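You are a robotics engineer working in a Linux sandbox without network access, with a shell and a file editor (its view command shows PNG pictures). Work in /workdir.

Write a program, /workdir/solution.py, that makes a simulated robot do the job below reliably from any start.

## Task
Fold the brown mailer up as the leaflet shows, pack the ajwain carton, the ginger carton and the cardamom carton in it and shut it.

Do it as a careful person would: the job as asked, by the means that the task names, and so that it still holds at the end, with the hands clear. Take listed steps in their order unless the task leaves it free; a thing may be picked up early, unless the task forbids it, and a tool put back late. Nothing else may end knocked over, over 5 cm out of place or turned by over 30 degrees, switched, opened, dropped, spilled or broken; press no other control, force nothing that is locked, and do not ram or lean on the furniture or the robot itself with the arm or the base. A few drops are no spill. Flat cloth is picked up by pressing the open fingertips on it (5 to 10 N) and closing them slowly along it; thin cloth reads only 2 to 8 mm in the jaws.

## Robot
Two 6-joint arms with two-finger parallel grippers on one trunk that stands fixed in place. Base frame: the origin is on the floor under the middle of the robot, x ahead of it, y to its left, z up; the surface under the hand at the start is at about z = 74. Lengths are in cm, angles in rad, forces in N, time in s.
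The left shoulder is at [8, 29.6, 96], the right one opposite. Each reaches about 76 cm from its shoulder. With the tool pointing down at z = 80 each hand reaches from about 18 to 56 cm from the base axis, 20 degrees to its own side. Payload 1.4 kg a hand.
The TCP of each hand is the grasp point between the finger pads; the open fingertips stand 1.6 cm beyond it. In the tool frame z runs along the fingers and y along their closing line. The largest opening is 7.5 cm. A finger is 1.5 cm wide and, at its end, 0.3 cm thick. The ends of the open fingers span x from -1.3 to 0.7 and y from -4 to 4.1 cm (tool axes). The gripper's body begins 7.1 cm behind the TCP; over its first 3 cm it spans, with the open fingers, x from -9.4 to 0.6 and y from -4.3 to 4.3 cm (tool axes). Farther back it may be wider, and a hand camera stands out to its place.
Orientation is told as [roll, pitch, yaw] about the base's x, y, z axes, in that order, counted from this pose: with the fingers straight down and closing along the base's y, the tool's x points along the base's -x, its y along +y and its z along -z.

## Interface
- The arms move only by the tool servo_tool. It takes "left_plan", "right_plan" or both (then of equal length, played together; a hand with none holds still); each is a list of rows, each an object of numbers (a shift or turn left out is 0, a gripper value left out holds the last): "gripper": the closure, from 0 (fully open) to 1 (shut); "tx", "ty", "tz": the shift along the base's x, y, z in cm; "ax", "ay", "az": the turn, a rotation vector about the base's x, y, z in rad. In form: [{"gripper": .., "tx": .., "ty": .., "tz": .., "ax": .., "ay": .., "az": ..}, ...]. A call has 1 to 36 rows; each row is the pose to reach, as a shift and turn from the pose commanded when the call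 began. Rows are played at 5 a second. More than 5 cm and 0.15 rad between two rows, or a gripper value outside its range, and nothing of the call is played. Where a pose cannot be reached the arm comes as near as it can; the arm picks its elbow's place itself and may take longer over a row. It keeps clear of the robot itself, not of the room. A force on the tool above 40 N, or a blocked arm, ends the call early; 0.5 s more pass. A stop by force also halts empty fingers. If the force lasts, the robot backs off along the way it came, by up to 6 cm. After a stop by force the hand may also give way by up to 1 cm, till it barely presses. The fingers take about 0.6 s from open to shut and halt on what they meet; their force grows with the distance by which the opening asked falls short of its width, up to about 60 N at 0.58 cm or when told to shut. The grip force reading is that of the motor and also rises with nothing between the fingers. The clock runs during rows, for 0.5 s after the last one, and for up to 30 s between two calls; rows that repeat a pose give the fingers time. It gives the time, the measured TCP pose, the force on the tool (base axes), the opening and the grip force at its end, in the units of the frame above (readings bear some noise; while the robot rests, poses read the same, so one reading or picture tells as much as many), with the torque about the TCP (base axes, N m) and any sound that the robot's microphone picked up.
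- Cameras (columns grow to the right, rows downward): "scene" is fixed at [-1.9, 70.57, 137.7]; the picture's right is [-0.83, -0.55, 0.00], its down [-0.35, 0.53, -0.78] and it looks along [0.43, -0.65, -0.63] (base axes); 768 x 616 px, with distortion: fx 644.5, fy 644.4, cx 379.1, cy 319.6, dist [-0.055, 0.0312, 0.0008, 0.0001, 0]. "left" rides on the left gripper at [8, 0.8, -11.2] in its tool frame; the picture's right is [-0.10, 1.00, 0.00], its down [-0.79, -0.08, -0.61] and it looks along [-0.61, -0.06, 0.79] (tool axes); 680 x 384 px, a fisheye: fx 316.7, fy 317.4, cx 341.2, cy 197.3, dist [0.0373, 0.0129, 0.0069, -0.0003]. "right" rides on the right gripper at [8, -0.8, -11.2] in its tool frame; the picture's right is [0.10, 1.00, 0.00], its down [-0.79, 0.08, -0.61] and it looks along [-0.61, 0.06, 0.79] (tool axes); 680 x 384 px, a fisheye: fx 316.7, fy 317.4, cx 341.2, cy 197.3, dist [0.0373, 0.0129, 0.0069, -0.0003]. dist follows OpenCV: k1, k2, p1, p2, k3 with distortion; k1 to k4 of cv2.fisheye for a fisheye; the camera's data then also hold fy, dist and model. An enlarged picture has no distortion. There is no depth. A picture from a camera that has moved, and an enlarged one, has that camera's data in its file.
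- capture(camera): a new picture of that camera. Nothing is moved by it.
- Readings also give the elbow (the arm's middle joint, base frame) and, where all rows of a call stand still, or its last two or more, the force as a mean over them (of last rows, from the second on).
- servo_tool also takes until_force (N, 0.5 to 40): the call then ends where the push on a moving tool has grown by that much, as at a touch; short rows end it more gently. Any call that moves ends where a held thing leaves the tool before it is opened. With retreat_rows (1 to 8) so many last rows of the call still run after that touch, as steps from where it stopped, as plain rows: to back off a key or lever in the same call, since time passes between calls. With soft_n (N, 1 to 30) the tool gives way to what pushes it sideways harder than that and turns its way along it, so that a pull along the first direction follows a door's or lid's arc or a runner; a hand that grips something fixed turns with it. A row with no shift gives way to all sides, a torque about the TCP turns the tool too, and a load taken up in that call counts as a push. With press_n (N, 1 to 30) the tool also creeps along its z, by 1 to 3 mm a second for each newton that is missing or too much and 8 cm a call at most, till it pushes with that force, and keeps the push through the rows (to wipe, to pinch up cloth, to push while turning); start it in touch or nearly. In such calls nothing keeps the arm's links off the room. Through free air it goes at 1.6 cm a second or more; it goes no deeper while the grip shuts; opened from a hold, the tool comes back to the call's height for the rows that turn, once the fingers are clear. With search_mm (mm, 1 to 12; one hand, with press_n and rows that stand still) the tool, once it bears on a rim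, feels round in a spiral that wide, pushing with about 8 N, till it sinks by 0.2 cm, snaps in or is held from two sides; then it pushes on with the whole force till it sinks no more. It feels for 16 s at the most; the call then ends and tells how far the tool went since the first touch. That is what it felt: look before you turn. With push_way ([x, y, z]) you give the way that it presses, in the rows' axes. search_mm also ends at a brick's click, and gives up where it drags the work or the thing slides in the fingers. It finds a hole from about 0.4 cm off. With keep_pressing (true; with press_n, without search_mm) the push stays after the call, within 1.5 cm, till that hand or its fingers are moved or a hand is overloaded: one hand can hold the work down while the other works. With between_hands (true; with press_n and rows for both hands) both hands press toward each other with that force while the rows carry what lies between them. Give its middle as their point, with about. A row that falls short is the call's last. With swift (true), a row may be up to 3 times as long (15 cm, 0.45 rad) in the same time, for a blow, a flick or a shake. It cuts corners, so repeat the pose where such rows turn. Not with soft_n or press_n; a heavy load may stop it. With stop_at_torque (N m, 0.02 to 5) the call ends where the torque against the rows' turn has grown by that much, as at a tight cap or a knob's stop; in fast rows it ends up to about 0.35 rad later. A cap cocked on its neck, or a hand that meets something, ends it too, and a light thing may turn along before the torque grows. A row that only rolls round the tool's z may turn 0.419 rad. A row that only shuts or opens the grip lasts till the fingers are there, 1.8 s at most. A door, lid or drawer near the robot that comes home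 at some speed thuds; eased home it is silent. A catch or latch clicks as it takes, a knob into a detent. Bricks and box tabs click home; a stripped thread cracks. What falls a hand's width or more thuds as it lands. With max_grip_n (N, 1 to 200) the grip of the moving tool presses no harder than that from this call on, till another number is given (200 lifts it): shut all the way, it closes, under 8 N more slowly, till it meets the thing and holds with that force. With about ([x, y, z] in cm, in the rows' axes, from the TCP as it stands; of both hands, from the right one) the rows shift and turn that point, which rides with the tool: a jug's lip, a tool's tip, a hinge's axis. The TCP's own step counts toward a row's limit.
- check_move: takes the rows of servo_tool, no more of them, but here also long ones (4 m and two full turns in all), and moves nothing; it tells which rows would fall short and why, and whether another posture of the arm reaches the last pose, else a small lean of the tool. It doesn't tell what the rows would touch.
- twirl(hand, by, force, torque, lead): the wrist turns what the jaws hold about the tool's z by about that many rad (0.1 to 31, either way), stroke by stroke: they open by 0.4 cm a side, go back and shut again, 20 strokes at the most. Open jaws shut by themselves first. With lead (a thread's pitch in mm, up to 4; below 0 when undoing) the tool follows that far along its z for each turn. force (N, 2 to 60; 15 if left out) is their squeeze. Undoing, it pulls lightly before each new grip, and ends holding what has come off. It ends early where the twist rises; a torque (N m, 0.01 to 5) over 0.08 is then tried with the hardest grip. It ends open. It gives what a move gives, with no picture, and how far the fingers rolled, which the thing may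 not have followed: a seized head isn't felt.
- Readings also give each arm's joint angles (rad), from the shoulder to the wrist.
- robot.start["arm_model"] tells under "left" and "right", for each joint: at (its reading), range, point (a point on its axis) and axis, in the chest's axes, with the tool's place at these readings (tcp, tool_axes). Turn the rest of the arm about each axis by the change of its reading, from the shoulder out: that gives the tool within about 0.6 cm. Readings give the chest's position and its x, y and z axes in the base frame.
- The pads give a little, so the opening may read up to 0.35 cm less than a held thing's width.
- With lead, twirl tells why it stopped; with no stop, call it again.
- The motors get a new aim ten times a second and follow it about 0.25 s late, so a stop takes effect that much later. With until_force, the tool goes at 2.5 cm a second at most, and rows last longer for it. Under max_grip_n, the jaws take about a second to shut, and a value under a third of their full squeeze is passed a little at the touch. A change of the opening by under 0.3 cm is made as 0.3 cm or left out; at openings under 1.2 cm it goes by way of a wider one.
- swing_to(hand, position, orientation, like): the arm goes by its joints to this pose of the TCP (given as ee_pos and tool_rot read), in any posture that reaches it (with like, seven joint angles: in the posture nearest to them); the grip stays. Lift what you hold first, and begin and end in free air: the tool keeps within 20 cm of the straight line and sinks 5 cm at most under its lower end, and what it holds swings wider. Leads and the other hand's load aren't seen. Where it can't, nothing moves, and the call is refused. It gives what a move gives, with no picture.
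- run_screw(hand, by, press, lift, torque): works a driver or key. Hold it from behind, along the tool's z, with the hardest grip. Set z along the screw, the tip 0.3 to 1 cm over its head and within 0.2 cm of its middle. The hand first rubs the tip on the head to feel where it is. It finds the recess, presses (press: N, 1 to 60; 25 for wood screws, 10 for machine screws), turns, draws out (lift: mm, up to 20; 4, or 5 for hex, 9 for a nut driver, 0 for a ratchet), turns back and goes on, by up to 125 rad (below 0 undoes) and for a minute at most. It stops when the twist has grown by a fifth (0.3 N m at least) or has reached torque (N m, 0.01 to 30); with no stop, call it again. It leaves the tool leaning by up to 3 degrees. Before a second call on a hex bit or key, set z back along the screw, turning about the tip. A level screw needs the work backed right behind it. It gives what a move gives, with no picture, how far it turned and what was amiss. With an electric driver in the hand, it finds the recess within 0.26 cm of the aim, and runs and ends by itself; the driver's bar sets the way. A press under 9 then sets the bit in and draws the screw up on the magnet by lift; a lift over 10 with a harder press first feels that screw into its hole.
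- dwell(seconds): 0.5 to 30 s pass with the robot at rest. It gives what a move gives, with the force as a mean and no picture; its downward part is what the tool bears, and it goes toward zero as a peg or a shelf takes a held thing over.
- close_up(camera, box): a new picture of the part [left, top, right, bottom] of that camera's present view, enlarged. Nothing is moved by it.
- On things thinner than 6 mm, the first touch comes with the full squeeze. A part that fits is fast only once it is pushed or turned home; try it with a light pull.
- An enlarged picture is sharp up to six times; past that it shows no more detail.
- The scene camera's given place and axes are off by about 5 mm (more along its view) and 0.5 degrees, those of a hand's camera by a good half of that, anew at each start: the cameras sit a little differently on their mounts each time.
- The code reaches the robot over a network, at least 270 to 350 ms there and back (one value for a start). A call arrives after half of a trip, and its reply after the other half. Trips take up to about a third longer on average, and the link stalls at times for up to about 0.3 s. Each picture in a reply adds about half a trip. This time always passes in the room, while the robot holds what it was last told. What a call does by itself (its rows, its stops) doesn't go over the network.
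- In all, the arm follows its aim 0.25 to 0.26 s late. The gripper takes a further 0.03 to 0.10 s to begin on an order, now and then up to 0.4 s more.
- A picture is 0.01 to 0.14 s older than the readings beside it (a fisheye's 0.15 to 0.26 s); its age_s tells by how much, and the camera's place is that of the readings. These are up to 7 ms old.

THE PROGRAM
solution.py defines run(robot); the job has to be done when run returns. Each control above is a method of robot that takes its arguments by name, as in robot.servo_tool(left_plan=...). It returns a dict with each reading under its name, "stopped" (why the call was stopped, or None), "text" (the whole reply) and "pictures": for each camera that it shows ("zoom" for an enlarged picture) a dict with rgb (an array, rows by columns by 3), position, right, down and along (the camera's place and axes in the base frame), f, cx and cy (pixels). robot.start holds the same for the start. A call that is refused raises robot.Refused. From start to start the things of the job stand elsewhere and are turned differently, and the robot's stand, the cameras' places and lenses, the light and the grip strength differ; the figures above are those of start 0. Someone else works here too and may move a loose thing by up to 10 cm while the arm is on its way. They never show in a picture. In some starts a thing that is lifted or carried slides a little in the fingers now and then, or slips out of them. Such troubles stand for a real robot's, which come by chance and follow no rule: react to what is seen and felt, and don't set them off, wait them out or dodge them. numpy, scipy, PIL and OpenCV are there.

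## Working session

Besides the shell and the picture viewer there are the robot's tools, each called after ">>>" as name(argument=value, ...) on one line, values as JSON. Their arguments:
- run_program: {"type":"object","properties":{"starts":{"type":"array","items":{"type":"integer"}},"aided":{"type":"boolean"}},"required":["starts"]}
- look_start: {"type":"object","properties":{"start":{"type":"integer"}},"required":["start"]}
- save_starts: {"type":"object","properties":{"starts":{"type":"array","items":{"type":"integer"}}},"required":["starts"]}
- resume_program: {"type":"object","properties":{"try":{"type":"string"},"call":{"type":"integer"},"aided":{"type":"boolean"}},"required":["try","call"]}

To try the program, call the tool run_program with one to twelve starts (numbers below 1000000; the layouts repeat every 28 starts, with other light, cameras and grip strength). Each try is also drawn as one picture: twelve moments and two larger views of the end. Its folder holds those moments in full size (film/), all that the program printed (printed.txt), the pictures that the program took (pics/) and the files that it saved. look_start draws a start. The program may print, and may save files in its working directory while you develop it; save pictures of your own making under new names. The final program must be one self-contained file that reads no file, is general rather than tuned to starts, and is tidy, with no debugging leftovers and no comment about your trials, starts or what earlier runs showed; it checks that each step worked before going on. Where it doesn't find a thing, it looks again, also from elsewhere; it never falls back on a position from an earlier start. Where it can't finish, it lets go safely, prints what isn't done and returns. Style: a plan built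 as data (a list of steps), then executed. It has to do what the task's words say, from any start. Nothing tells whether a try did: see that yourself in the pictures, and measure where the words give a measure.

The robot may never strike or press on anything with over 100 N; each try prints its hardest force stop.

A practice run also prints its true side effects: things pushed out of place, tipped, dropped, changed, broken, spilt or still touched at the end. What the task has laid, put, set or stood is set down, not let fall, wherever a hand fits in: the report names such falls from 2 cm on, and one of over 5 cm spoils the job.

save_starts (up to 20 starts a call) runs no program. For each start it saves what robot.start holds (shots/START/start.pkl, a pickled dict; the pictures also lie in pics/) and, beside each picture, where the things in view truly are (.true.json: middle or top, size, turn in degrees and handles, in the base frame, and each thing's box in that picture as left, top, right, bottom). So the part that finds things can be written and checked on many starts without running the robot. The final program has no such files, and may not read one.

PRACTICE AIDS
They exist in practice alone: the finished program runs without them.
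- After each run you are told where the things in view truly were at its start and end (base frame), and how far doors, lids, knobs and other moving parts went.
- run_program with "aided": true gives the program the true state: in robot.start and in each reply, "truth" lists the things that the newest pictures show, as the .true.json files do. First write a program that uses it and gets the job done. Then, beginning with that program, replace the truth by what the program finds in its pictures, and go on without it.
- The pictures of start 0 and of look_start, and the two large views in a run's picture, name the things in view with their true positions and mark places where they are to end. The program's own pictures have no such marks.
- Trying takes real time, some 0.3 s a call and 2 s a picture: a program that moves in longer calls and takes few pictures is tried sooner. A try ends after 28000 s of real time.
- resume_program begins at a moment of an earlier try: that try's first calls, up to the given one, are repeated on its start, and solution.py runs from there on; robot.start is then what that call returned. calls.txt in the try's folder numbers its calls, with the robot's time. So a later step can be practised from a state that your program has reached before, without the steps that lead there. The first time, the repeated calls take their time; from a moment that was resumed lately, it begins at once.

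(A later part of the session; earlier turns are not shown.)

```bash
cd /workdir && ls && wc -l src/*.py && cat src/job.py
```

```text
__pycache__
dry.py
dryall.sh
exp
fin.py
last.sh
lg.sh
mk.py
mk.sh
pics
runs
shots
sm.sh
solution.py
src
st.sh
start0
tmp
  285 src/base.py
  116 src/dev.py
    1 src/exp.py
  872 src/job.py
   11 src/main.py
  108 src/model.py
   62 src/plan.py
  255 src/vision.py
 1710 total


# ---- The job ----
class Frame:
    """Axes to work in; they may be a mirror image, so that one motion serves both sides."""
    def __init__(self, origin, *axes):
        self.origin, self.A = origin, np.column_stack(axes)

    def p(self, *a): return self.origin + self.A @ vec(*a)
    def d(self, *a): return self.A @ vec(*a)
    def of(self, p): return (p - self.origin) @ self.A
    def tool(self, z, x): return tool(self.d(*z), self.d(*x))

    def way(self, p, R, gap=None, f=(0, 0, 0), off=TIP): return Way(self.p(*p), R, gap, self.d(*f), off)


def crease(box, name, toward=(-1, 0, 0)):
    """The frame of a crease: out along the unfolded panel, along the crease, and the way the panel folds."""
    parent, at, way, _ = PANELS[name]
    R = box.panels()[0][NAMES.index(parent)]
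    out = R @ vec(*way, 0)
    along = np.cross(R[:, 2], out)
    return Frame(box.point(parent, *at), out, along * np.sign(along @ toward), R[:, 2])


def stance(hand, inward=0, forward=0, yaw=0):
    """Fingers down, then pointing inward and forward by these angles; yaw swings the camera to the hand's own side."""
    s = SIDE[hand]
    return tool((tand(forward), -s * tand(inward), -1), (-cosd(yaw), s * sind(yaw), 0))


def pad(R, side, gap, x=0.0):
    """The end of the pad that lies toward side, in the tool frame."""
    return TIP + (x, np.sign(R[:, 1] @ side) * gap / 2, 0)


# Tool poses for the survey: ahead of and beside the blank, height, and the stance.
SURVEY = [(-4, 24, 22, 0, 0, 0), (-4, 14, 20, 10, 0, 70), (4, 20, 13, 0, -10, 100), (0, 0, 12, 25, -8, 85),
          (6, 16, 10, 35, 0, 25), (-7, 14, 9, 50, 20, 10), (-6, 3, 14, 0, 15, 0), (-2, 8, 16, 15, 20, -30)]
# Tool places and stances from which the hands search the table.
SWEEP = [(41, 24, 4, 0, 85), (31, 33, 0, 0, 0), (36, 30, 0, 0, -55), (28, 32, 0, -20, 20), (40, 36, 0, 10, 40)]
HOME = 40, 0, -90            # where the box is folded, its front toward the robot; farther on if the table begins late
LEAN = 17                    # the tool's lean toward the robot that fits it between the box's walls
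SHORT_OF = 1.0               # how far short of its middle a carton is taken, so that the gripper clears the lid


class Hands:
    """Moves that serve all parts of the job."""
    def __init__(self, robot):
        self.bot = Bot(robot)
        self.arm = self.bot.arm
        self.box, self.home, self.cartons, self.views, self.load = None, vec(*HOME), {}, [], None

    def go(self, hand, *ways, **options): self.bot.move({hand: list(ways)}, **options)

    def wait(self, seconds): self.bot.robot.dwell(seconds=seconds)

    def post(self, hand, ahead=0):
        """Where a hand waits, and looks at the mailer."""
        return self.eased(hand, Way((self.home[0] + 1 + ahead, 24 * SIDE[hand], TABLE + 19), stance(hand, 4, 0, 85), GAPE))

    def perch(self, hand):
        """From where a hand sees the raised lid."""
        return Way((self.home[0] - 1, 19 * SIDE[hand], TABLE + 31), stance(hand, 14, 10, 85), GAPE)

    def side(self, hand):
        """The box's axes as seen from this hand's side: outward, toward the lid, and up."""
        R = spin(self.box['yaw'])
        return Frame(self.box.origin, -SIDE[hand] * R[:, 0], R[:, 1], UP)

    def park(self, hands=HANDS): self.bot.move({h: [Way((34, 36 * SIDE[h], TABLE + 22), stance(h, yaw=30), GAPE)] for h in hands})

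    def eased(self, hand, way):
        """The waypoint, with the tool leaning away from the shoulder as far as the arm needs to reach it."""
        axis = unit(np.cross(way.p - (6, 30 * SIDE[hand], 0), UP))
        for lean in range(0, 50, 4):
            leaning = way.but(R=turn(axis * np.radians(lean)) @ way.R)
            if self.arm[hand].reaches(leaning): return leaning
        return way

    def settle(self, hand, way, within=0.15, rounds=3):
        """Brings the tool to the waypoint, making up for what the readings say it falls short."""
        arm, extra = self.arm[hand], np.zeros(3)
        for _ in range(rounds):
            miss = way.p - arm.tip()
            if norm(miss) < within: break
            extra += 0.8 * miss
            self.go(hand, way.but(extra), hold=1)

    def squeeze(self, hand, way, force, width):
        """Shuts the jaws with this force; says whether they came to about this width."""
        for _ in range(4):
            self.go(hand, way, hold=4, max_grip_n=force)
            if self.arm[hand].width < width + 0.15: break
        trace(self, f'squeezed {self.arm[hand].width}')
        return abs(self.arm[hand].width - width) < 0.5

    def withdraw(self):
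        """Each hand lets go, backs out along its fingers, and goes aside on the robot's side of the work."""
        for hand, arm in self.arm.items():
            try:
                if self.load and self.load[0] == hand: self.put_back()
                p, R = arm.pose()
                free = Way(p + R @ TIP, R, min(arm.width + 1, GAPE))
                self.go(hand, free, hold=2, max_grip_n=200)
                if SIDE[hand] * p[1] > 20 and p[2] > TABLE + 15: continue
                back = free.but(UP * 2 - R[:, 2] * 7)
                high = Way((31, back.p[1], max(back.p[2], TABLE + 18)), stance(hand, 10, 0, 20))
                self.go(hand, *[w for w in (back, high) if arm.reaches(w)], high.but(p=vec(32, 28 * SIDE[hand], TABLE + 20)))
            except Trouble as why:
                print(f'The {hand} hand did not get clear: {why}')


class Eyes(Hands):
    """Finds the mailer and the cartons, and each arm's true kinematics."""
    def survey(self):
        """Finds the blank, and shows it to both hand cameras from many sides."""
        start = self.bot.robot.start['pictures']
        self.park()
        before = self.bot.photo('scene')
        first = [self.bot.photo(h) for h in HANDS]
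        box, score = spot_blank([before] + first + [View(start['scene'])] * (self.box is None))
        if score < 0.5: raise Trouble('the blank is not in view')
        self.box = box = fit([before], box, dict(x=3, y=3, yaw=6), reaches=(24, 12, 6, 3))[0]
        middle, views = box.point('base', 0, 4), []
        for hand in HANDS:
            s, arm = SIDE[hand], self.arm[hand]
            for ahead, beside, height, *angles in SURVEY:
                p = np.clip(middle[0] + ahead, 32, 48), s * np.clip(s * middle[1] + beside, -2, 32), TABLE + height
                way = Way(p, stance(hand, *angles), GAPE)
                if arm.reaches(way):
                    self.go(hand, way, hold=1)
                    views.append(self.bot.photo(hand))
            self.park()
        after = self.bot.photo('scene')
        gain, loss = likeness([after], box) - likeness([before], box)
        log('  survey', gain, loss, likeness([before], box))
        if loss - gain > 0.04 * likeness([before], box)[0]: raise Trouble('the blank was moved during the survey')
        self.box = self.calibrate(views, box)
        self.home[0] = np.clip(table_edge(after) + 8.5, HOME[0], HOME[0] + 4)
        for name in CARTONS:
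            found = find_carton(after, name)
            if found is not None: self.cartons[name] = found

    def calibrate(self, views, box):
        """Fits each arm's kinematics and camera mount, and the blank's pose, so that all views of the blank agree."""
        seen = []
        for v in views:
            _, (shift,), (edges,), solution = fit([v], box, {}, play=(2.0, 0.08), reaches=(40, 30, 20, 12, 8, 4, 3))
            scale = np.repeat((2.0, 0.08), 3)
            spread = np.linalg.inv(solution.jac.T @ solution.jac) * np.outer(scale, scale) + np.diag(np.repeat((0.08, 0.003), 3) ** 2)
            if edges.found.sum() > 60: seen.append((v, v.moved(shift), np.linalg.cholesky(np.linalg.inv(spread)).T))
        prior = np.r_[.02, .02, .02, .06, .03, .04, 1.2, .5, .3, .006, .015, .005, .3, .3, .3, .005, .005, .005]
        scale = np.r_[1.0, 1.0, 0.8, prior, prior]

        def misses(y):
            x = y * scale
            Q, out = spin(x[2]), []
            part = dict(zip(HANDS, x[3:].reshape(2, -1)))
            chain = {h: self.arm[h].told.adjusted(part[h]) for h in HANDS}
            for v, fitted, weight in seen:
                at, axes = v.placed(chain[v.hand].fk(v.q), part[v.hand][12:])
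                at = Q.T @ (at - box.origin - (*x[:2], 0)) + box.origin
                m = weight @ np.r_[at - fitted.at, rotvec((axes @ Q).T @ fitted.axes)]
                out.append(m / (1 + (m @ m) / 30) ** 0.25)
            return np.r_[np.concatenate(out), y]
        solution = least_squares(misses, np.zeros(len(scale)), max_nfev=30)
        x = solution.x * scale
        log('  calib', np.round(norm(solution.fun[:-len(scale)].reshape(-1, 6), axis=1)).astype(int))
        for h, part in zip(HANDS, x[3:].reshape(2, -1)):
            arm = self.arm[h]
            arm.true, arm.mount = arm.told.adjusted(part), part[12:]
            p, R = arm.true.fk(arm.goal)
            arm.aim = Way(p + R @ TIP, R, arm.aim.gap)
        return box.changed(dict(x=x[0], y=x[1], yaw=x[2]))

    def look(self, expected=()):
        """Both hands look at the mailer, for its pose and its creases; some should now stand as expected."""
        views, expected = [], dict(expected)
        ears = [name.split()[:2] for name in expected if name.endswith('ear') and len(expected) == 1]
        rounds = [{h: self.perch(h) for h in HANDS}] * ('lid' in expected)
        rounds += [{h: self.post(h, 11 if wall == 'front' else -10)} for h, wall in ears]
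        for places in rounds + [{h: self.post(h) for h in HANDS}]:
            self.bot.move({h: [way] for h, way in places.items()}, hold=1)
            views += map(self.bot.photo, places)
        keep(self, views, expected)
        self.views, self.box = views, assess(views, self.box.but(expected), list(expected))
        card, table = likeness(views, self.box)
        report(self, card, table)
        if card < 4000 or table > 0.15 * card: raise Trouble('the mailer does not look as it should')

    def spot(self, name):
        """Where a carton lies, roughly: from the scene camera, or else as the hands sweep the table."""
        def views():
            yield self.bot.photo('scene')
            for x, y, *angles in SWEEP:
                self.bot.move({h: [Way((x, y * SIDE[h], TABLE + 21), stance(h, *angles), GAPE)] for h in HANDS}, hold=1)
                yield from map(self.bot.photo, HANDS)
        for view in views():
            found = find_carton(view, name)
            if found is not None: return found
        raise Trouble(f'the {name} carton is not in view')


class Packer(Eyes):
    """Handles the cartons."""
    @staticmethod
    def hand_for(pose): return 'left' if pose[1] > 0 else 'right'

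    @staticmethod
    def lying(way): return vec(*way.p[:2], atand(way.R[1, 0], way.R[0, 0]))

    def grips(self, hand, pose, leans=(LEAN, 8, 0, -8, -16, 26, 35)):
        """The ways in which the open jaws can stand round a carton that lies on the table."""
        along = spin(pose[2])[:, 0]
        along *= np.sign(along[:2] @ (pose[:2] - (6, 30 * SIDE[hand])))
        for lean in leans:
            for d in (along, -along):
                way = Way(vec(*pose[:2], TABLE + 0.25 + abs(lean) / 80) - SHORT_OF * d, tool(tand(lean) * d - UP, -d), GAPE)
                if all(self.arm[hand].reaches(way.but(UP * z), 0.1) for z in (0, 7)): yield way

    def astride(self, hand, name, *leans):
        """The first of these that the robot can get to, with a little room to spare; or None."""
        for way in self.grips(hand, self.cartons[name], *leans):
            if self.bot.allows(hand, way.but(UP * 3.5), way.but((-0.7, 0, -0.3)), way.but((-0.7, 0, 3.5))): return way

    def seek(self, name):
        """Finds a carton from close by, from several sides if need be; returns the hand that saw it."""
        for again in (False, True):
            if again or name not in self.cartons: self.cartons[name] = self.spot(name)
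            pose = self.cartons[name]
            if self.box['front'] > 60 and self.in_box(pose): raise Trouble(f'the {name} carton lies amiss in the box')
            hand = self.hand_for(pose)
            turns = [grip.R for grip in self.grips(hand, pose, [LEAN])][:1] + [stance(hand, yaw=yaw) for yaw in (70, 0, 110, -60)]
            for R in turns:
                ways = (Way(vec(*pose[:2], TABLE + z) + unit(R[:, 0] * (1, 1, 0)) * back, R, GAPE)
                        for back, z in ((7, 7), (2, 9), (15, 10), (24, 12)))
                paths = ((self.eased(hand, way.but(UP * 4)), way) for way in ways if self.arm[hand].reaches(way))
                path = next((path for path in paths if self.bot.allows(hand, *path, path[1].but((-1, 0, 0)))), None)
                if not path: continue
                self.go(hand, *path, hold=1)
                found = find_carton(self.bot.photo(hand), name)
                report_carton(self, name, found)
                if found is not None:
                    self.cartons[name] = found
                    return hand if norm(found[:2] - pose[:2]) < 4 else self.seek(name)
        raise Trouble(f'the {name} carton is not to be made out')

    def draw_in(self, hand, name):
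        """A fingertip on top of a carton that the jaws cannot get at draws it to where they can."""
        pose = self.cartons[name]
        top = vec(*pose[:2], TABLE + CARTONS[name][2] + 0.2)
        pull = unit(vec(42, np.clip(abs(pose[1]), 30, 44) * SIDE[hand], top[2]) - top)
        above = (self.eased(hand, Way(top + UP * 6, stance(hand, 0, *angles), 0)) for angles in ((0, 0), (-10, 85), (-25, 85), (-25, -70)))
        way = next((w.but(p=top) for w in above if self.bot.allows(hand, w, w.but(p=top - (0.5, 0, 1.5)), w.but(p=top + 7 * pull))), None)
        if not way: raise Trouble(f'the {name} carton is out of reach')
        self.go(hand, way.but(UP * 6), way.but(UP * 1.5))
        self.go(hand, way, way.but(f=-6 * UP), way.but(f=2.5 * pull - 6 * UP), way.but(7 * pull, f=2.5 * pull - 6 * UP), step=1.2, hold=1)
        self.go(hand, way.but(7 * pull), way.but(7 * pull + 6 * UP))
        pose[:2] += 7 * pull[:2]

    def in_jaws(self, hand, name, bottom):
        """Where the held carton is, from the fingertips; None if the camera cannot make it out."""
        if abs(self.arm[hand].width - CARTONS[name][1]) > 0.5: raise Trouble(f'the {name} carton is not in the jaws')
        tip = self.arm[hand].tip()
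        found = find_carton(self.bot.photo(hand), name, tip[2] - bottom)
        log('  in jaws', None if found is None else np.r_[found[:2] - tip[:2], found[2]], self.arm[hand].width)
        return None if found is None else vec(*found[:2] - tip[:2], 0) @ self.arm[hand].pose()[1]

    def pick(self, hand, name, way):
< truncated lines 299-638 >
...F, 3, [(6, 6.2, 1, 3), (25, 6.1, 4.5, 3), (50, 6, 3.5, 0), (70, 6, 3.5, 0)], lambda a: R), step=1.5)
        self.overfold(hand, F, 3, R, 150)
        self.unhold(holder)
        self.go(holder, *self.round_lid(holder)[::-1])

    def beside(self, hand, gap=0):
        S = self.side(hand)
        return S.way((22, -4, 15), S.tool((-0.5, 0, -1), (0, -1, 0)), gap)

    def steady(self, hand):
        """This hand reaches in between the walls and holds the base down."""
        S = self.side(hand)
        R = S.tool((-tand(11), tand(LEAN), -1), (0, -1, 0))
        self.hold(hand, S.p(4.2, -0.7, CARD / 2), R, [S.way((13, -4, 13), R, 0)] * int(S.of(self.arm[hand].tip())[0] > 10))

    def unsteady(self, hand):
        self.unhold(hand, 11)
        S, aim = self.side(hand), self.arm[hand].aim
        self.go(hand, aim.but(S.d(15 - S.of(aim.p)[0], -4, 3)))

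    def fold_ear(self, hand, wall):
        """A finger sweeps the ear round its crease, well into the box, and lets it spring back square."""
        S, name = self.side(hand), f'{hand} {wall} ear'
        F = crease(self.box, name, UP)
        R = lambda a: S.tool((-1, 0, -1.15), (0, np.interp(a, (-55, -10), (-0.35, -0.1)), 1))
        arc = lambda *knots: [w.but(UP * (TABLE + 1.8 - w.p[2])) for w in self.arc(F, 5.65 + 2, knots, R, behind=0.55)]
        rest = min(self.box[name], 20)
        reach = arc((rest - 36, 4.6, 0, 0), (rest - 4, 4.3, 0, 0), (rest + 30, 4.3, 1.7, 0), (90, 4.4, 1.7, 0), (150, 4.3, 1.7, 0))
        self.steady(OTHER[hand])
        self.go(hand, self.beside(hand), S.way((21, 0, 8), R(0)), reach[0].but(S.d(7, 0, 1)), reach[0])
        self.go(hand, *reach, step=1.5)
        trace(self, 'over')
        caught = norm(self.arm[hand].tip() - reach[-1].p) > 1.15
        self.wait(4)
        self.go(hand, *arc((150, 4.3, 1.7, 0), (120, 4.4, 0, 0), (60, 4.6, 0, 0)), step=1.5)
        self.go(hand, S.way((19, 0, 5), R(0)), self.beside(hand))
        self.unsteady(OTHER[hand])
        if caught: raise Trouble(f'the {name} has caught')

    def side_arc(self, hand, *knots):
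        S, F = self.side(hand), crease(self.box, f'{hand} outer')
        return self.arc(F, -2.8, knots, lambda a: S.tool((-sind(55), tand(np.interp(a, (15, 70), (17, 40))), -cosd(55)), (0, -1, 0)))

    def start_side(self, hand):
        """The other hand tips the box up by its front; a finger gets under the side's flap, and bends it up a little."""
        S, holder, R = self.side(hand), OTHER[hand], self.side_arc(hand, (0, 0, 0, 0), (0, 0, 0, 0))[0].R
        under = lambda u, z: S.way((u, -2.8, z), R, 0)
        self.go(hand, under(26, 14), under(28, 9), under(27.5, 1))
        self.clasp(holder, LEAN, 5, [self.by_corner(holder)])
        self.go(holder, self.by_front(holder, self.box, 0, 7.3), hold=1)
        self.go(hand, under(27, 0.5), under(23.7, 0.5), step=0.8)
        self.go(holder, self.by_front(holder, self.box, 0, 5.1), step=1, hold=1)
        self.unclasp(holder)
        self.steady(holder)
        self.go(hand, *self.side_arc(hand, (2, 13.9, 0, 0), (14, 13.8, 1, 0), (48, 13.6, 1, 0)), step=2.5, hold=10)
        trace(self, 'bent')
        self.go(hand, *self.side_arc(hand, (48, 13.6, 1, 0), (6, 13.8, 0, 0)), under(28, 2), under(28, 9), self.beside(hand), step=2.5)
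        self.unsteady(holder)

    def fold_side(self, hand):
        self.steady(OTHER[hand])
        if self.box[f'{hand} outer'] < 80: self.roll_side(hand)
        else: self.go(hand, self.beside(hand), self.on_wall(hand, 4).but(self.side(hand).d(0, -3, 8)), self.on_wall(hand, 4))
        self.go(OTHER[hand], self.arm[OTHER[hand]].aim.but(f=-9 * UP))
        locked = self.lock_side(hand)
        self.unsteady(OTHER[hand])
        if not locked: raise Trouble(f'the tabs of the {hand} side did not click')
        self.box = self.box.but({f'{hand} top': 90, f'{hand} inner': 90, 'front': 89, 'back': 89})

    def true_up(self, hand):
        """The open jaws go round the lid's wing, and the far finger draws the back wall upright."""
        S = self.side(hand)
        R = S.tool((-1, -0.03, -0.7), (0, 0.1, 1))
        way = lambda u, v, z, push=0: S.way((u, v, z), R, GAPE, (0, -push, 0), pad(R, S.d(0, 1, 0), GAPE))
        behind = S.of(self.box.but(dict(lid=-14)).point('lid', 0, 19.5))[1] + 3
        self.steady(OTHER[hand])
        self.go(hand, self.beside(hand), way(18.5, behind, 15), way(9.8, behind, 9.8))
        self.go(hand, way(9.8, 6, 9.8, 1), step=0.8, hold=4)
        trace(self, 'nudged')
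        self.go(hand, way(9.8, 9.8, 9.8), way(18.5, 10, 15), self.beside(hand))
        self.unsteady(OTHER[hand])

    def roll_side(self, hand):
        """A finger raises the side, and the jaws roll its inner wall over the ears."""
        S, F, outer = self.side(hand), crease(self.box, f'{hand} outer'), self.box[f'{hand} outer']
        R = lambda tilt: S.tool((-sind(tilt), tand(40), -cosd(tilt)), (0, -1, 0))
        knots = ((115, 5.9, 50, 1), (140, 5.7, 28, 6.5), (165, 5.5, 15, 7.5), (190, 5.5, 10, 7.2),
                 (215, 5.5, 5, 5.6), (238, 5.6, 0, 4), (255, 5.7, 0, 2.6))
        if self.box[f'{hand} top'] < 25:
            ways = self.side_arc(hand, (0.45 * outer, 13.6, 0, 0), (outer + 6, 13.8, 1, 0), (100, 13.6, 1, 0))
            self.go(hand, ways[0].but(S.d(4.5, 0, 11)), ways[0].but(S.d(4.5, 0, 0.5)))
            self.go(hand, ways[0], step=1.2)
        else:
            ways = self.arc(F, -2.8, ((outer - 25, 6, 0, 0), (outer + 10, 6, 2, 0), (90, 6, 2, 0)),
                            lambda a: R(np.interp(a, (30, 90), (62, 24))), GAPE)
            ways, knots = [w.but(off=pad(w.R, S.d(1, 0, -1), GAPE)) for w in ways], knots[3:]
            self.go(hand, ways[0].but(S.d(4, 0, 1)))
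        self.go(hand, *ways, step=2.5)
        trace(self, 'up')
        for angle, r, tilt, gap in knots:
            Q = turn(vec(0, -np.radians(angle), 0))
            p = vec(9.5, 2.8, 7.9) + Q @ vec(r, 0, -0.5)
            self.go(hand, S.way(p, R(tilt), gap, Q @ vec(0, 0, 2.4 * (angle < 200)), pad(R(tilt), S.d(-1, 0, 0), gap)), step=1.5)
            if norm(self.arm[hand].tip() - self.arm[hand].aim.p) > 3: raise Trouble(f'the {hand} inner wall has caught')
        trace(self, 'rolled')

    def on_wall(self, hand, gap, press=0, pull=0):
        """The jaws astride a side wall, their roots over its top, or pressing on it and pulling it outward."""
        S = self.side(hand)
        return S.way((9.4, -2.3, 7.7 if press else 8.7), S.tool((0, tand(40), -1), (0, -1, 0)), gap, (pull, 0, -press), (0.5, 0, -5.9))

    def lock_side(self, hand):
        """The jaws squeeze the inner wall home, and the root of a finger presses its tabs into their slots."""
        S, arm, clicks = self.side(hand), self.arm[hand], self.bot.clicks
        foot = lambda *a: self.on_wall(hand, *a)
        self.go(hand, foot(2.6))
        for _ in range(8):
            self.go(hand, foot(0), hold=7)
            home = arm.width < 1.1
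            self.go(hand, foot(arm.width + 0.5), hold=3)
            if home: break
        for gap, f in ((1.35, 16), (0, 20), (1.35, 20), (0, 24), (1.35, 24)):
            self.go(hand, foot(gap, 0, 4), foot(gap, f, 4), hold=6)
            log(f'  pressed {f} ' + ang(self, hand), *(f'{a.felt:.0f}' for a in self.arm.values()))
            if self.bot.clicks > clicks: break
        self.go(hand, foot(1.4, 22), hold=3)
        log(f'  home ' + ang(self, hand))
        self.go(hand, foot(1.4), foot(4), hold=2)
        self.go(hand, foot(4).but(S.d(0, -3, 8)), foot(4).but(S.d(12, -5, 11)))
        return self.bot.clicks > clicks

    def pin(self, hand):
        """This hand presses on the top of its side wall, clear of the lid's way."""
        S, u = self.side(hand), 9.2
        way = lambda u, z, f=0: S.way((u, -3.6, z), S.tool((-1, 0.15, -1.1), (0, -1, 0)), 0, (0, 0, -f))
        self.go(hand, way(18, 14))
        for _ in range(3):
            self.go(hand, way(u, 8.8), hold=1)
            self.settle(hand, way(u, 8.8))
            self.go(hand, way(u, 7.9), way(u, 7.9, 8), step=1, hold=1)
            if self.arm[hand].tip()[2] > TABLE + 7: self.go(hand, way(u, 7.9, 19), hold=1)
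            trace(self, 'pinned')
            out, _, height = S.of(self.arm[hand].tip())
            if height > 7: return
            self.go(hand, way(out, height), way(out + 2, 10))
            u -= 0.35 * np.sign(out - u)
        raise Trouble('the finger does not stay on the side wall')

    def unpin(self, hand):
        self.unhold(hand, 3)
        self.go(hand, self.arm[hand].aim.but(self.side(hand).d(9, -2, 4)))

    def off_wall(self, hand, name):
        """If a carton lies where the lid's wing comes down, a fingertip on its top draws it inward; the other hand holds the box."""
        out, v, reach = self.toward_end(hand, name)
        if reach < 8.3: return
        s, arm, inward = -SIDE[hand], self.arm[hand], self.side(hand).d(-1, 0, 0)
        above = self.within(s * (out - 0.5), CARD + CARTONS[name][2] + 1.5, 0, s * 10, 26, v)
        self.pin(OTHER[hand])
        self.go(hand, *self.doorway(hand, 0), above.but(UP * 6.5), above, hold=1)
        self.settle(hand, above, rounds=2)
        top, by = arm.aim.but(UP * -1.5), min(reach - 7.9, 1.0)
        self.go(hand, top, top.but(f=-2 * UP), step=0.6, hold=1)
        start = arm.tip()
        for pull in np.arange(1, 7, 0.6):
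            self.go(hand, top.but(by * inward, f=pull * inward - 2 * UP), step=0.4, hold=1)
            if (arm.tip() - start) @ inward > by: break
        self.go(hand, top.but(by * inward), top.but(by * inward + 2 * UP), step=1.2)
        self.leave_box(hand)
        self.unpin(OTHER[hand])
        self.look({'lid': self.box['lid']})
        trace(self, 'put')
        if self.toward_end(hand, name)[2] > 8.5: raise Trouble(f'the {name} carton lies in the way of the lid')

    def fold_wing(self, hand):
        """One finger takes the wing round, the other gets behind the lid, and the jaws crease it."""
        F, holder = crease(self.box, f'{hand} wing', UP), OTHER[hand]

        def way(out, n, gap=GAPE, ahead=0):
            R = F.tool((-1, -tand(35), -tand(ahead)), (0, 1, 0))
            return F.way((out, 19.0, n), R, gap, off=pad(R, F.d(0, 0, 1), gap)).but(UP * 0.5)
        self.go(hand, self.beside(hand), way(11, 6, 0))
        self.clasp(holder, via=[self.by_corner(holder)])
        self.go(hand, way(9, -2.5, 0, 10), way(4.7, -2.5, 0, 10))
        self.go(hand, *[way(*w) for w in ((4.5, 2, 0, 5), (3.6, 4.8, 4), (2, 5.8), (0, 5.6), (-2, 4.7), (-3.5, 3.8))], step=0.8)
        self.go(hand, way(-4.2, 3.0, 4.5), way(-4.4, 2.35, 2.55), step=0.7, hold=2)
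        trace(self, f'creased {self.arm[hand].width}')
        self.wait(10)
        self.go(hand, way(-4.2, 3.0, 4.5), way(-2.5, 4.6), way(1, 5.5), way(6, 6.5), step=1.5)
        self.go(hand, way(11, 6, 0), self.beside(hand))
        self.unclasp(holder)
        self.go(holder, self.by_corner(holder))

    def fold_tuck(self, hand):
        """The jaws take the tuck flap from the side and turn it on its crease."""
        S, holder, first = self.side(hand), OTHER[hand], self.box['tuck']

        def way(angle, gap, u=6.0, push=0):
            lid = np.interp(angle, (60, 95), (self.box['lid'], min(self.box['lid'], -21)))
            F, Q = crease(self.box.but(dict(lid=lid)), 'tuck', S.d(1, 0, 0)), turn(vec(0, -np.radians(angle), 0))
            return F.way(Q @ (4.2, u, 0), F.tool(Q @ (-0.6, -1, 0), Q @ (1, 0, 0)), gap, Q @ (0, 0, push))
        aside = S.way((20, -2, 19), S.tool((-0.5, 0, -1), (0, -1, 0)), 5)
        self.clasp(holder, via=[self.by_corner(holder)])
        self.go(hand, aside, way(first, 5, 13).but(UP))
        self.go(hand, way(first, 5).but(UP), step=2)
        if not self.squeeze(hand, way(first, 0).but(UP), 15, CARD): raise Trouble('the jaws missed the tuck flap')
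        self.go(hand, *[way(a, 0, push=2) for a in np.linspace(first, 104, 14)], hold=10)
        trace(self, 'folded')
        self.go(hand, *[way(a, 0) for a in np.linspace(104, 60, 7)])
        self.go(hand, way(60, 3), hold=2, max_grip_n=200)
        self.go(hand, way(60, 3, 14), step=2)
        self.go(hand, aside)
        self.unclasp(holder)
        self.go(holder, self.by_corner(holder))

    def on_lid(self, hand, lid, gap, pitch, push):
        """The far finger bears on the back of the lid."""
        S = self.side(hand)
        p, R = self.box.but(dict(lid=lid)).point('lid', 0, 20.1, 0), S.tool((-0.85, tand(pitch), -1), (1, 0, 0))
        return Way(p, R, gap, -push * S.d(0, cosd(lid), sind(lid)), pad(R, S.d(0, 1, 0), gap, 0.7))

    def lead_in(self, hand):
        """One finger bends the tuck flap down, the other comes behind the lid, and they lead the flap into the box."""
        S, lid, tuck = self.side(hand), self.box['lid'], self.box['tuck']

        def on_tuck(lid, tuck, r, gap, push=0.0, off=0.0):
            p = self.box.but(dict(lid=lid, tuck=tuck)).point('tuck', 0, 23.91 + r, -off)
            R = self.on_lid(hand, lid, gap, np.clip(lid - 20, 0, 25), 0).R
            return Way(p, R, gap, push * S.d(0, sind(lid), -cosd(lid)), pad(R, S.d(0, -1, 0), gap, 0.7))
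        self.pin(OTHER[hand])
        above = self.eased(hand, on_tuck(lid, tuck, 5.6, 0, 0, 1.5).but(UP))
        self.go(hand, S.way((16, 4, 25), S.tool((-0.9, 0.1, -1), (1, -0.5, 0)), 0), above)
        self.settle(hand, above)
        self.go(hand, on_tuck(lid, tuck, 5.6, 0), step=1, hold=1)
        for least, back, *knot in ((0, 0, 62, 5.4, GAPE, 1), (8, 5, 85, 5.2, GAPE, 2.5),
                                   (12, 10, 105, 5, 6.5, 3.5), (18, 12, 120, 4.7, 5, 3)):
            self.go(hand, on_tuck(max(least, lid - back), *knot), step=1, hold=1)
            trace(self)
        knots = (30, 4.2, 10, 2.5), (45, 4.2, 25, 3), (58, 4.2, 34, 3.5), (67, 4.4, 30, 4)
        ways = [self.on_lid(hand, *knot) for knot in knots if knot[0] > lid - 12]
        self.go(hand, *ways, step=1, hold=2)
        trace(self)
        self.settle(hand, ways[-1], 0.4)
        trace(self)
        extra = self.arm[hand].aim.p - ways[-1].p
        knots = (69, 4.6, 18, 4), (72, 6, 8, 4), (76, GAPE, 5, 4)
        self.go(hand, *[self.on_lid(hand, *knot).but(extra) for knot in knots], step=1, hold=1)
        trace(self)
        self.unpin(OTHER[hand])

    def close_lid(self, hand):
        """Leads the tuck flap in, and presses the lid home."""
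        way = lambda lid, push: self.on_lid(hand, lid, GAPE, 5, push)
        if self.box['lid'] < 68: self.lead_in(hand)
        else: self.go(hand, way(65, 0).but(UP * 5), way(self.box['lid'], 0))
        for push in (5, 9, 13):
            self.go(hand, way(90, push), step=1, hold=3)
            trace(self, 'shut')
            home = self.arm[hand].tip()[2] < way(86, 0).p[2]
            if home and push > 5: break
        self.wait(8)
        self.go(hand, way(90, 0), way(90, 0).but(UP * 8), self.post(hand))
        if not home: raise Trouble('the lid does not go all the way down')
```

```bash
cd /workdir && sed -n 295,470p src/job.py
```

```text
        """A carton that is still in the jaws goes back to where it was taken."""
        (hand, name, way), self.load = self.load, None
        if abs(self.arm[hand].width - CARTONS[name][1]) > 0.5: return
        aim = self.arm[hand].aim
        if abs(aim.p[1] - self.box['y']) < 16: self.leave_box(hand)
        self.go(hand, way.but(UP * 5, gap=0), step=2.5, carrying=True)
        self.put(hand, name, way, 2)

    def free_spots(self, hand, name):
        """Places at this hand's side, best first: on bare table, clear of the folding and of the other cartons."""
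        self.go(hand, Way((33, 42 * SIDE[hand], TABLE + 20), stance(hand, 0, -8, 0), GAPE), hold=1)
        views = [self.bot.photo(camera) for camera in (hand, 'scene')]
        patch = np.stack(np.meshgrid(np.arange(-5.5, 6), np.arange(-4, 5), [TABLE]), -1).reshape(-1, 3)
        others = [pose for other, pose in self.cartons.items() if other != name]

        def cost(spot):
            bare = np.any([is_table(v.colour(v.pixel(patch + (*spot, 0)))) for v in views], 0).mean()
            crowd = sum(max(0, 12 - norm(pose[:2] - spot)) for pose in others)
            return 30 * (1 - bare) + 4 * crowd + abs(abs(spot[1]) - 46) + abs(spot[0] - 38) / 4
        return sorted(((x, y * SIDE[hand]) for x in range(36, 56, 2) for y in (43, 46, 49)), key=cost)

    def clear(self, name):
        """Sets a carton aside, unless it lies clear of the folding and ready to be taken; returns the hand and the grip for it."""
        for _ in range(6):
            hand = self.seek(name)
            pose = self.cartons[name]
            way = (abs(pose[1]) > 41.5 or norm(pose[:2] - self.home[:2]) > 42) and self.astride(hand, name, [LEAN])
            if way: return hand, way
            if not self.astride(hand, name):
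                self.draw_in(hand, name)
                continue
            spots = self.free_spots(hand, name)
            way = self.seek(name) == hand and self.astride(hand, name)
            if not way: continue
            up = way.but(UP * 3.5, gap=0)
            out = self.eased(hand, up.but((np.clip(33 - up.p[0], 0, 12), 0, 0)))
            ends = (Way((*spot, TABLE + 4), spin(a - self.lying(way)[2]) @ way.R, 0)
                    for spot in spots for a in (180, 135, 225, 90, 270, 45, -45, 0))
            there = next((w for w in ends if self.arm[hand].reaches(w, 0.1) and any(self.grips(hand, self.lying(w), [LEAN]))
                          and self.bot.allows(hand, up, out, w, w.but(UP * -4))), None)
            if not there: break
            bottom, _ = self.pick(hand, name, way)
            self.go(hand, up, out, there, step=2.5, carrying=True)
            self.put(hand, name, there.but(UP * (bottom - 4)), 2)
            self.cartons[name] = self.lying(there)
        raise Trouble(f'the {name} carton does not get to a free place')

    def set_aside(self, name):
        for other in set(CARTONS) - set(self.cartons): self.cartons[other] = self.spot(other)
        self.clear(name)

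    def within(self, u, z, gap, roll=0, lean=LEAN, v=-0.1 - SHORT_OF):
        """The tool in the box, its jaws closing along it; roll points the fingers toward the end."""
        F = Frame(self.box.origin, *spin(self.box['yaw']).T)
        return F.way((u, v, z), turn(F.d(0, -np.radians(roll), 0)) @ F.tool((0, tand(lean), -1), (0, -1, 0)), gap)

    def doorway(self, hand, gap):
        """The way in, from this hand's side and over the front corner."""
        return [self.within(-u * SIDE[hand], z, gap, v=-4.6) for u, z in ((22, 11), (8, 11.5))]

    def leave_box(self, hand):
        aim = self.arm[hand].aim
        self.go(hand, aim.but(spin(self.box['yaw']) @ (0, -1.5, TABLE + 9 - aim.p[2])), *self.doorway(hand, None)[::-1])

    def make_room(self):
        """The jaws go down between the two cartons in the box, and part them for the third."""
        hand = self.hand_for(self.cartons['cardamom'])
        way = lambda z, gap=0: self.within(-0.15, z, gap, lean=26, v=1.2)
        self.go(hand, *self.doorway(hand, 0), self.within(0, 10, 0), way(3.5), hold=1)
        self.settle(hand, way(3.5), rounds=2)
        low = self.arm[hand].aim.but(UP * -2.5)
        self.go(hand, low, step=1.2, hold=1)
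        if self.arm[hand].tip()[2] > TABLE + 1.7: raise Trouble('the fingers did not get between the cartons')
        self.go(hand, *[low.but(gap=gap) for gap in np.linspace(1, 5, 10)], hold=4)
        trace(self, 'parted')
        self.go(hand, low.but(gap=3), low.but(UP * 3, gap=3), step=1.5)
        self.leave_box(hand)

    def in_box(self, pose): return (np.abs((pose[:2] - self.box.origin[:2]) @ spin(self.box['yaw'])[:2, :2]) < (9, 5)).all()

    def packed(self, name):
        """Whether a view of the last look shows the carton in the box."""
        seen = (find_carton(view, name, TABLE + CARD) for view in self.views)
        return any(pose is not None and self.in_box(pose) for pose in seen)

    def pack(self, name, u):
        """Sets a carton down in the box, so far along it; the gripper leans away from the nearer end wall."""
        if self.packed(name): return
        for last in (False, False, True):
            hand, way = self.clear(name)
            bottom, seat = self.pick(hand, name, way)
            door = self.doorway(hand, 0)
            self.go(hand, way.but(UP * 3.5, gap=0), door[0].but(UP * -7), door[0], step=2.5, hold=1, carrying=True)
            now = self.in_jaws(hand, name, bottom)
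            if last or now is None or (abs(now[0] + SHORT_OF) < 0.9 and (seat is None or norm(now - seat) < 0.6)): break
            self.put_back()
        roll = 2.5 * u
        there = self.within(u, CARD + bottom + CARTONS[name][1] / 2 * sind(abs(roll)), 0, roll)
        self.go(hand, door[1], there.but(UP * 9.5), step=2.5, carrying=True)
        self.put(hand, name, there, 0.35)
        self.leave_box(hand)
        for expected in ({}, {'lid': self.box['lid']}):
            self.look(expected)
            if self.packed(name): return
        raise Trouble(f'the {name} carton is not to be seen in the box')

    def toward_end(self, hand, name):
        """Where a packed carton lies, and how far it reaches toward this hand's end of the box, as the other hand last saw it."""
        length, width = CARTONS[name][:2]
        for view in [view for view in self.views[::-1] if view.hand != hand]:
            shift, = fit([view], self.box, {}, play=(0.4, 0.01), reaches=(5, 3))[1]
            pose = find_carton(view.moved(shift), name, TABLE + CARD)
            if pose is None or not self.in_box(pose): continue
            out, v, _ = self.side(hand).of(vec(*pose[:2], TABLE))
            askew = abs(wrap(pose[2] - self.box['yaw'] - 90, 180))
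            log(f'  {name} at {out:.2f},{v:.2f} askew {askew:.0f}')
            return out, v, out + (width * cosd(askew) + length * sind(askew)) / 2
        raise Trouble(f'the {name} carton is not to be seen at its end of the box')


class Folder(Packer):
    """Folds the mailer."""
    def drag(self, goal, spots, posture):
        """Two fingertips press on the card at their spots, and take the box to the goal."""
        by = {k: goal[k] - self.box[k] for k in ('x', 'y', 'yaw')}
        stages = [self.box.changed({k: d * t for k, d in by.items()}) for t in np.linspace(0, 1, 9)]
        paths = {}
        for h, spot in spots.items():
            P = np.array([b.point('base', *spot, CARD + 0.1) for b in stages])
            heading = np.gradient(P, axis=0)
            pull = 5.5 * heading / (norm(heading, axis=1)[:, None] + 0.02) - 10 * UP
            paths[h] = [self.eased(h, Way(p, posture(h, p), 0, f)) for p, f in zip(P, pull)]
        self.bot.move({h: [self.eased(h, p[0].but(UP * z, f=(0, 0, 0))) for z in (10, 2)] for h, p in paths.items()})
        self.bot.move({h: [p[0].but(f=(0, 0, 0)), p[0].but(f=-10 * UP)] + p for h, p in paths.items()}, step=1.5, hold=2)
        self.bot.move({h: [p[-1].but(UP * z, f=(0, 0, -f), p=self.arm[h].tip()) for z, f in ((0, 6), (0.5, 0), (10, 0))]
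                       for h, p in paths.items()})
        self.box = goal

    def place(self, x, y, yaw, slack):
        """Slides the flat blank to this pose, with a hand on either side of its middle."""
        for _ in range(6):
            by = np.clip(1.1 * wrap(yaw - self.box['yaw']), -68, 68)
            if norm(self.box.origin[:2] - (x, y)) < 1.5 * slack and abs(by) < 6 * slack: return
            goal = self.box.changed(dict(yaw=by))
            goal = goal.changed(dict(zip('xy', vec(x, y, 0) + spin(yaw) @ vec(0, 3, 0) - goal.point('base', 0, 3))))
            spots = {h: (0, 3) + (spin(-self.box['yaw'] - by / 2) @ vec(0, 12 * SIDE[h], 0))[:2] for h in HANDS}
            self.drag(goal, spots, lambda h, p: stance(h, 12, np.interp(p[0], (22, 30, 44, 60), (-14, 0, 0, 26)), 55))
            self.look()
        raise Trouble('the blank does not slide to its place')

    def lay_across(self, slack=1):
        """Turns the blank so that one hand has its front wall, and the other its lid."""
        side = 1 if cosd(self.box['yaw']) < 0 else -1
        self.place(self.home[0] + 1, 7 * side, -90 - 70 * side, slack)

    def keep_across(self):
        if self.box['back'] < 30: self.lay_across(2)

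    def hands(self):
        """The hand on the front wall's side, and the hand on the lid's."""
        return HANDS if cosd(self.box['yaw']) < 0 else HANDS[::-1]

    def by_front(self, hand, box, gap, height, lean=17):
        """The jaws astride the front wall, toward this hand's end of it."""
        u = SIDE[hand] * spin(box['yaw'])[:, 0]
        return Way(box.point('base', -4 * SIDE[hand], -5.7, height), tool(tand(lean) * u - UP, -u), gap)

    def clasp(self, hand, lean=35, height=5.3, via=()):
        """This hand takes the box by its front wall."""
        way = lambda gap, z: self.by_front(hand, self.box, gap, z, lean)
        self.go(hand, *via, self.eased(hand, way(5, 11)), way(5, height))
        if not self.squeeze(hand, way(0, height), 30, CARD): raise Trouble('the jaws missed the front wall')

    def unclasp(self, hand):
        way = self.arm[hand].aim.but(gap=4.5)
        self.go(hand, way, hold=2, max_grip_n=200)
```

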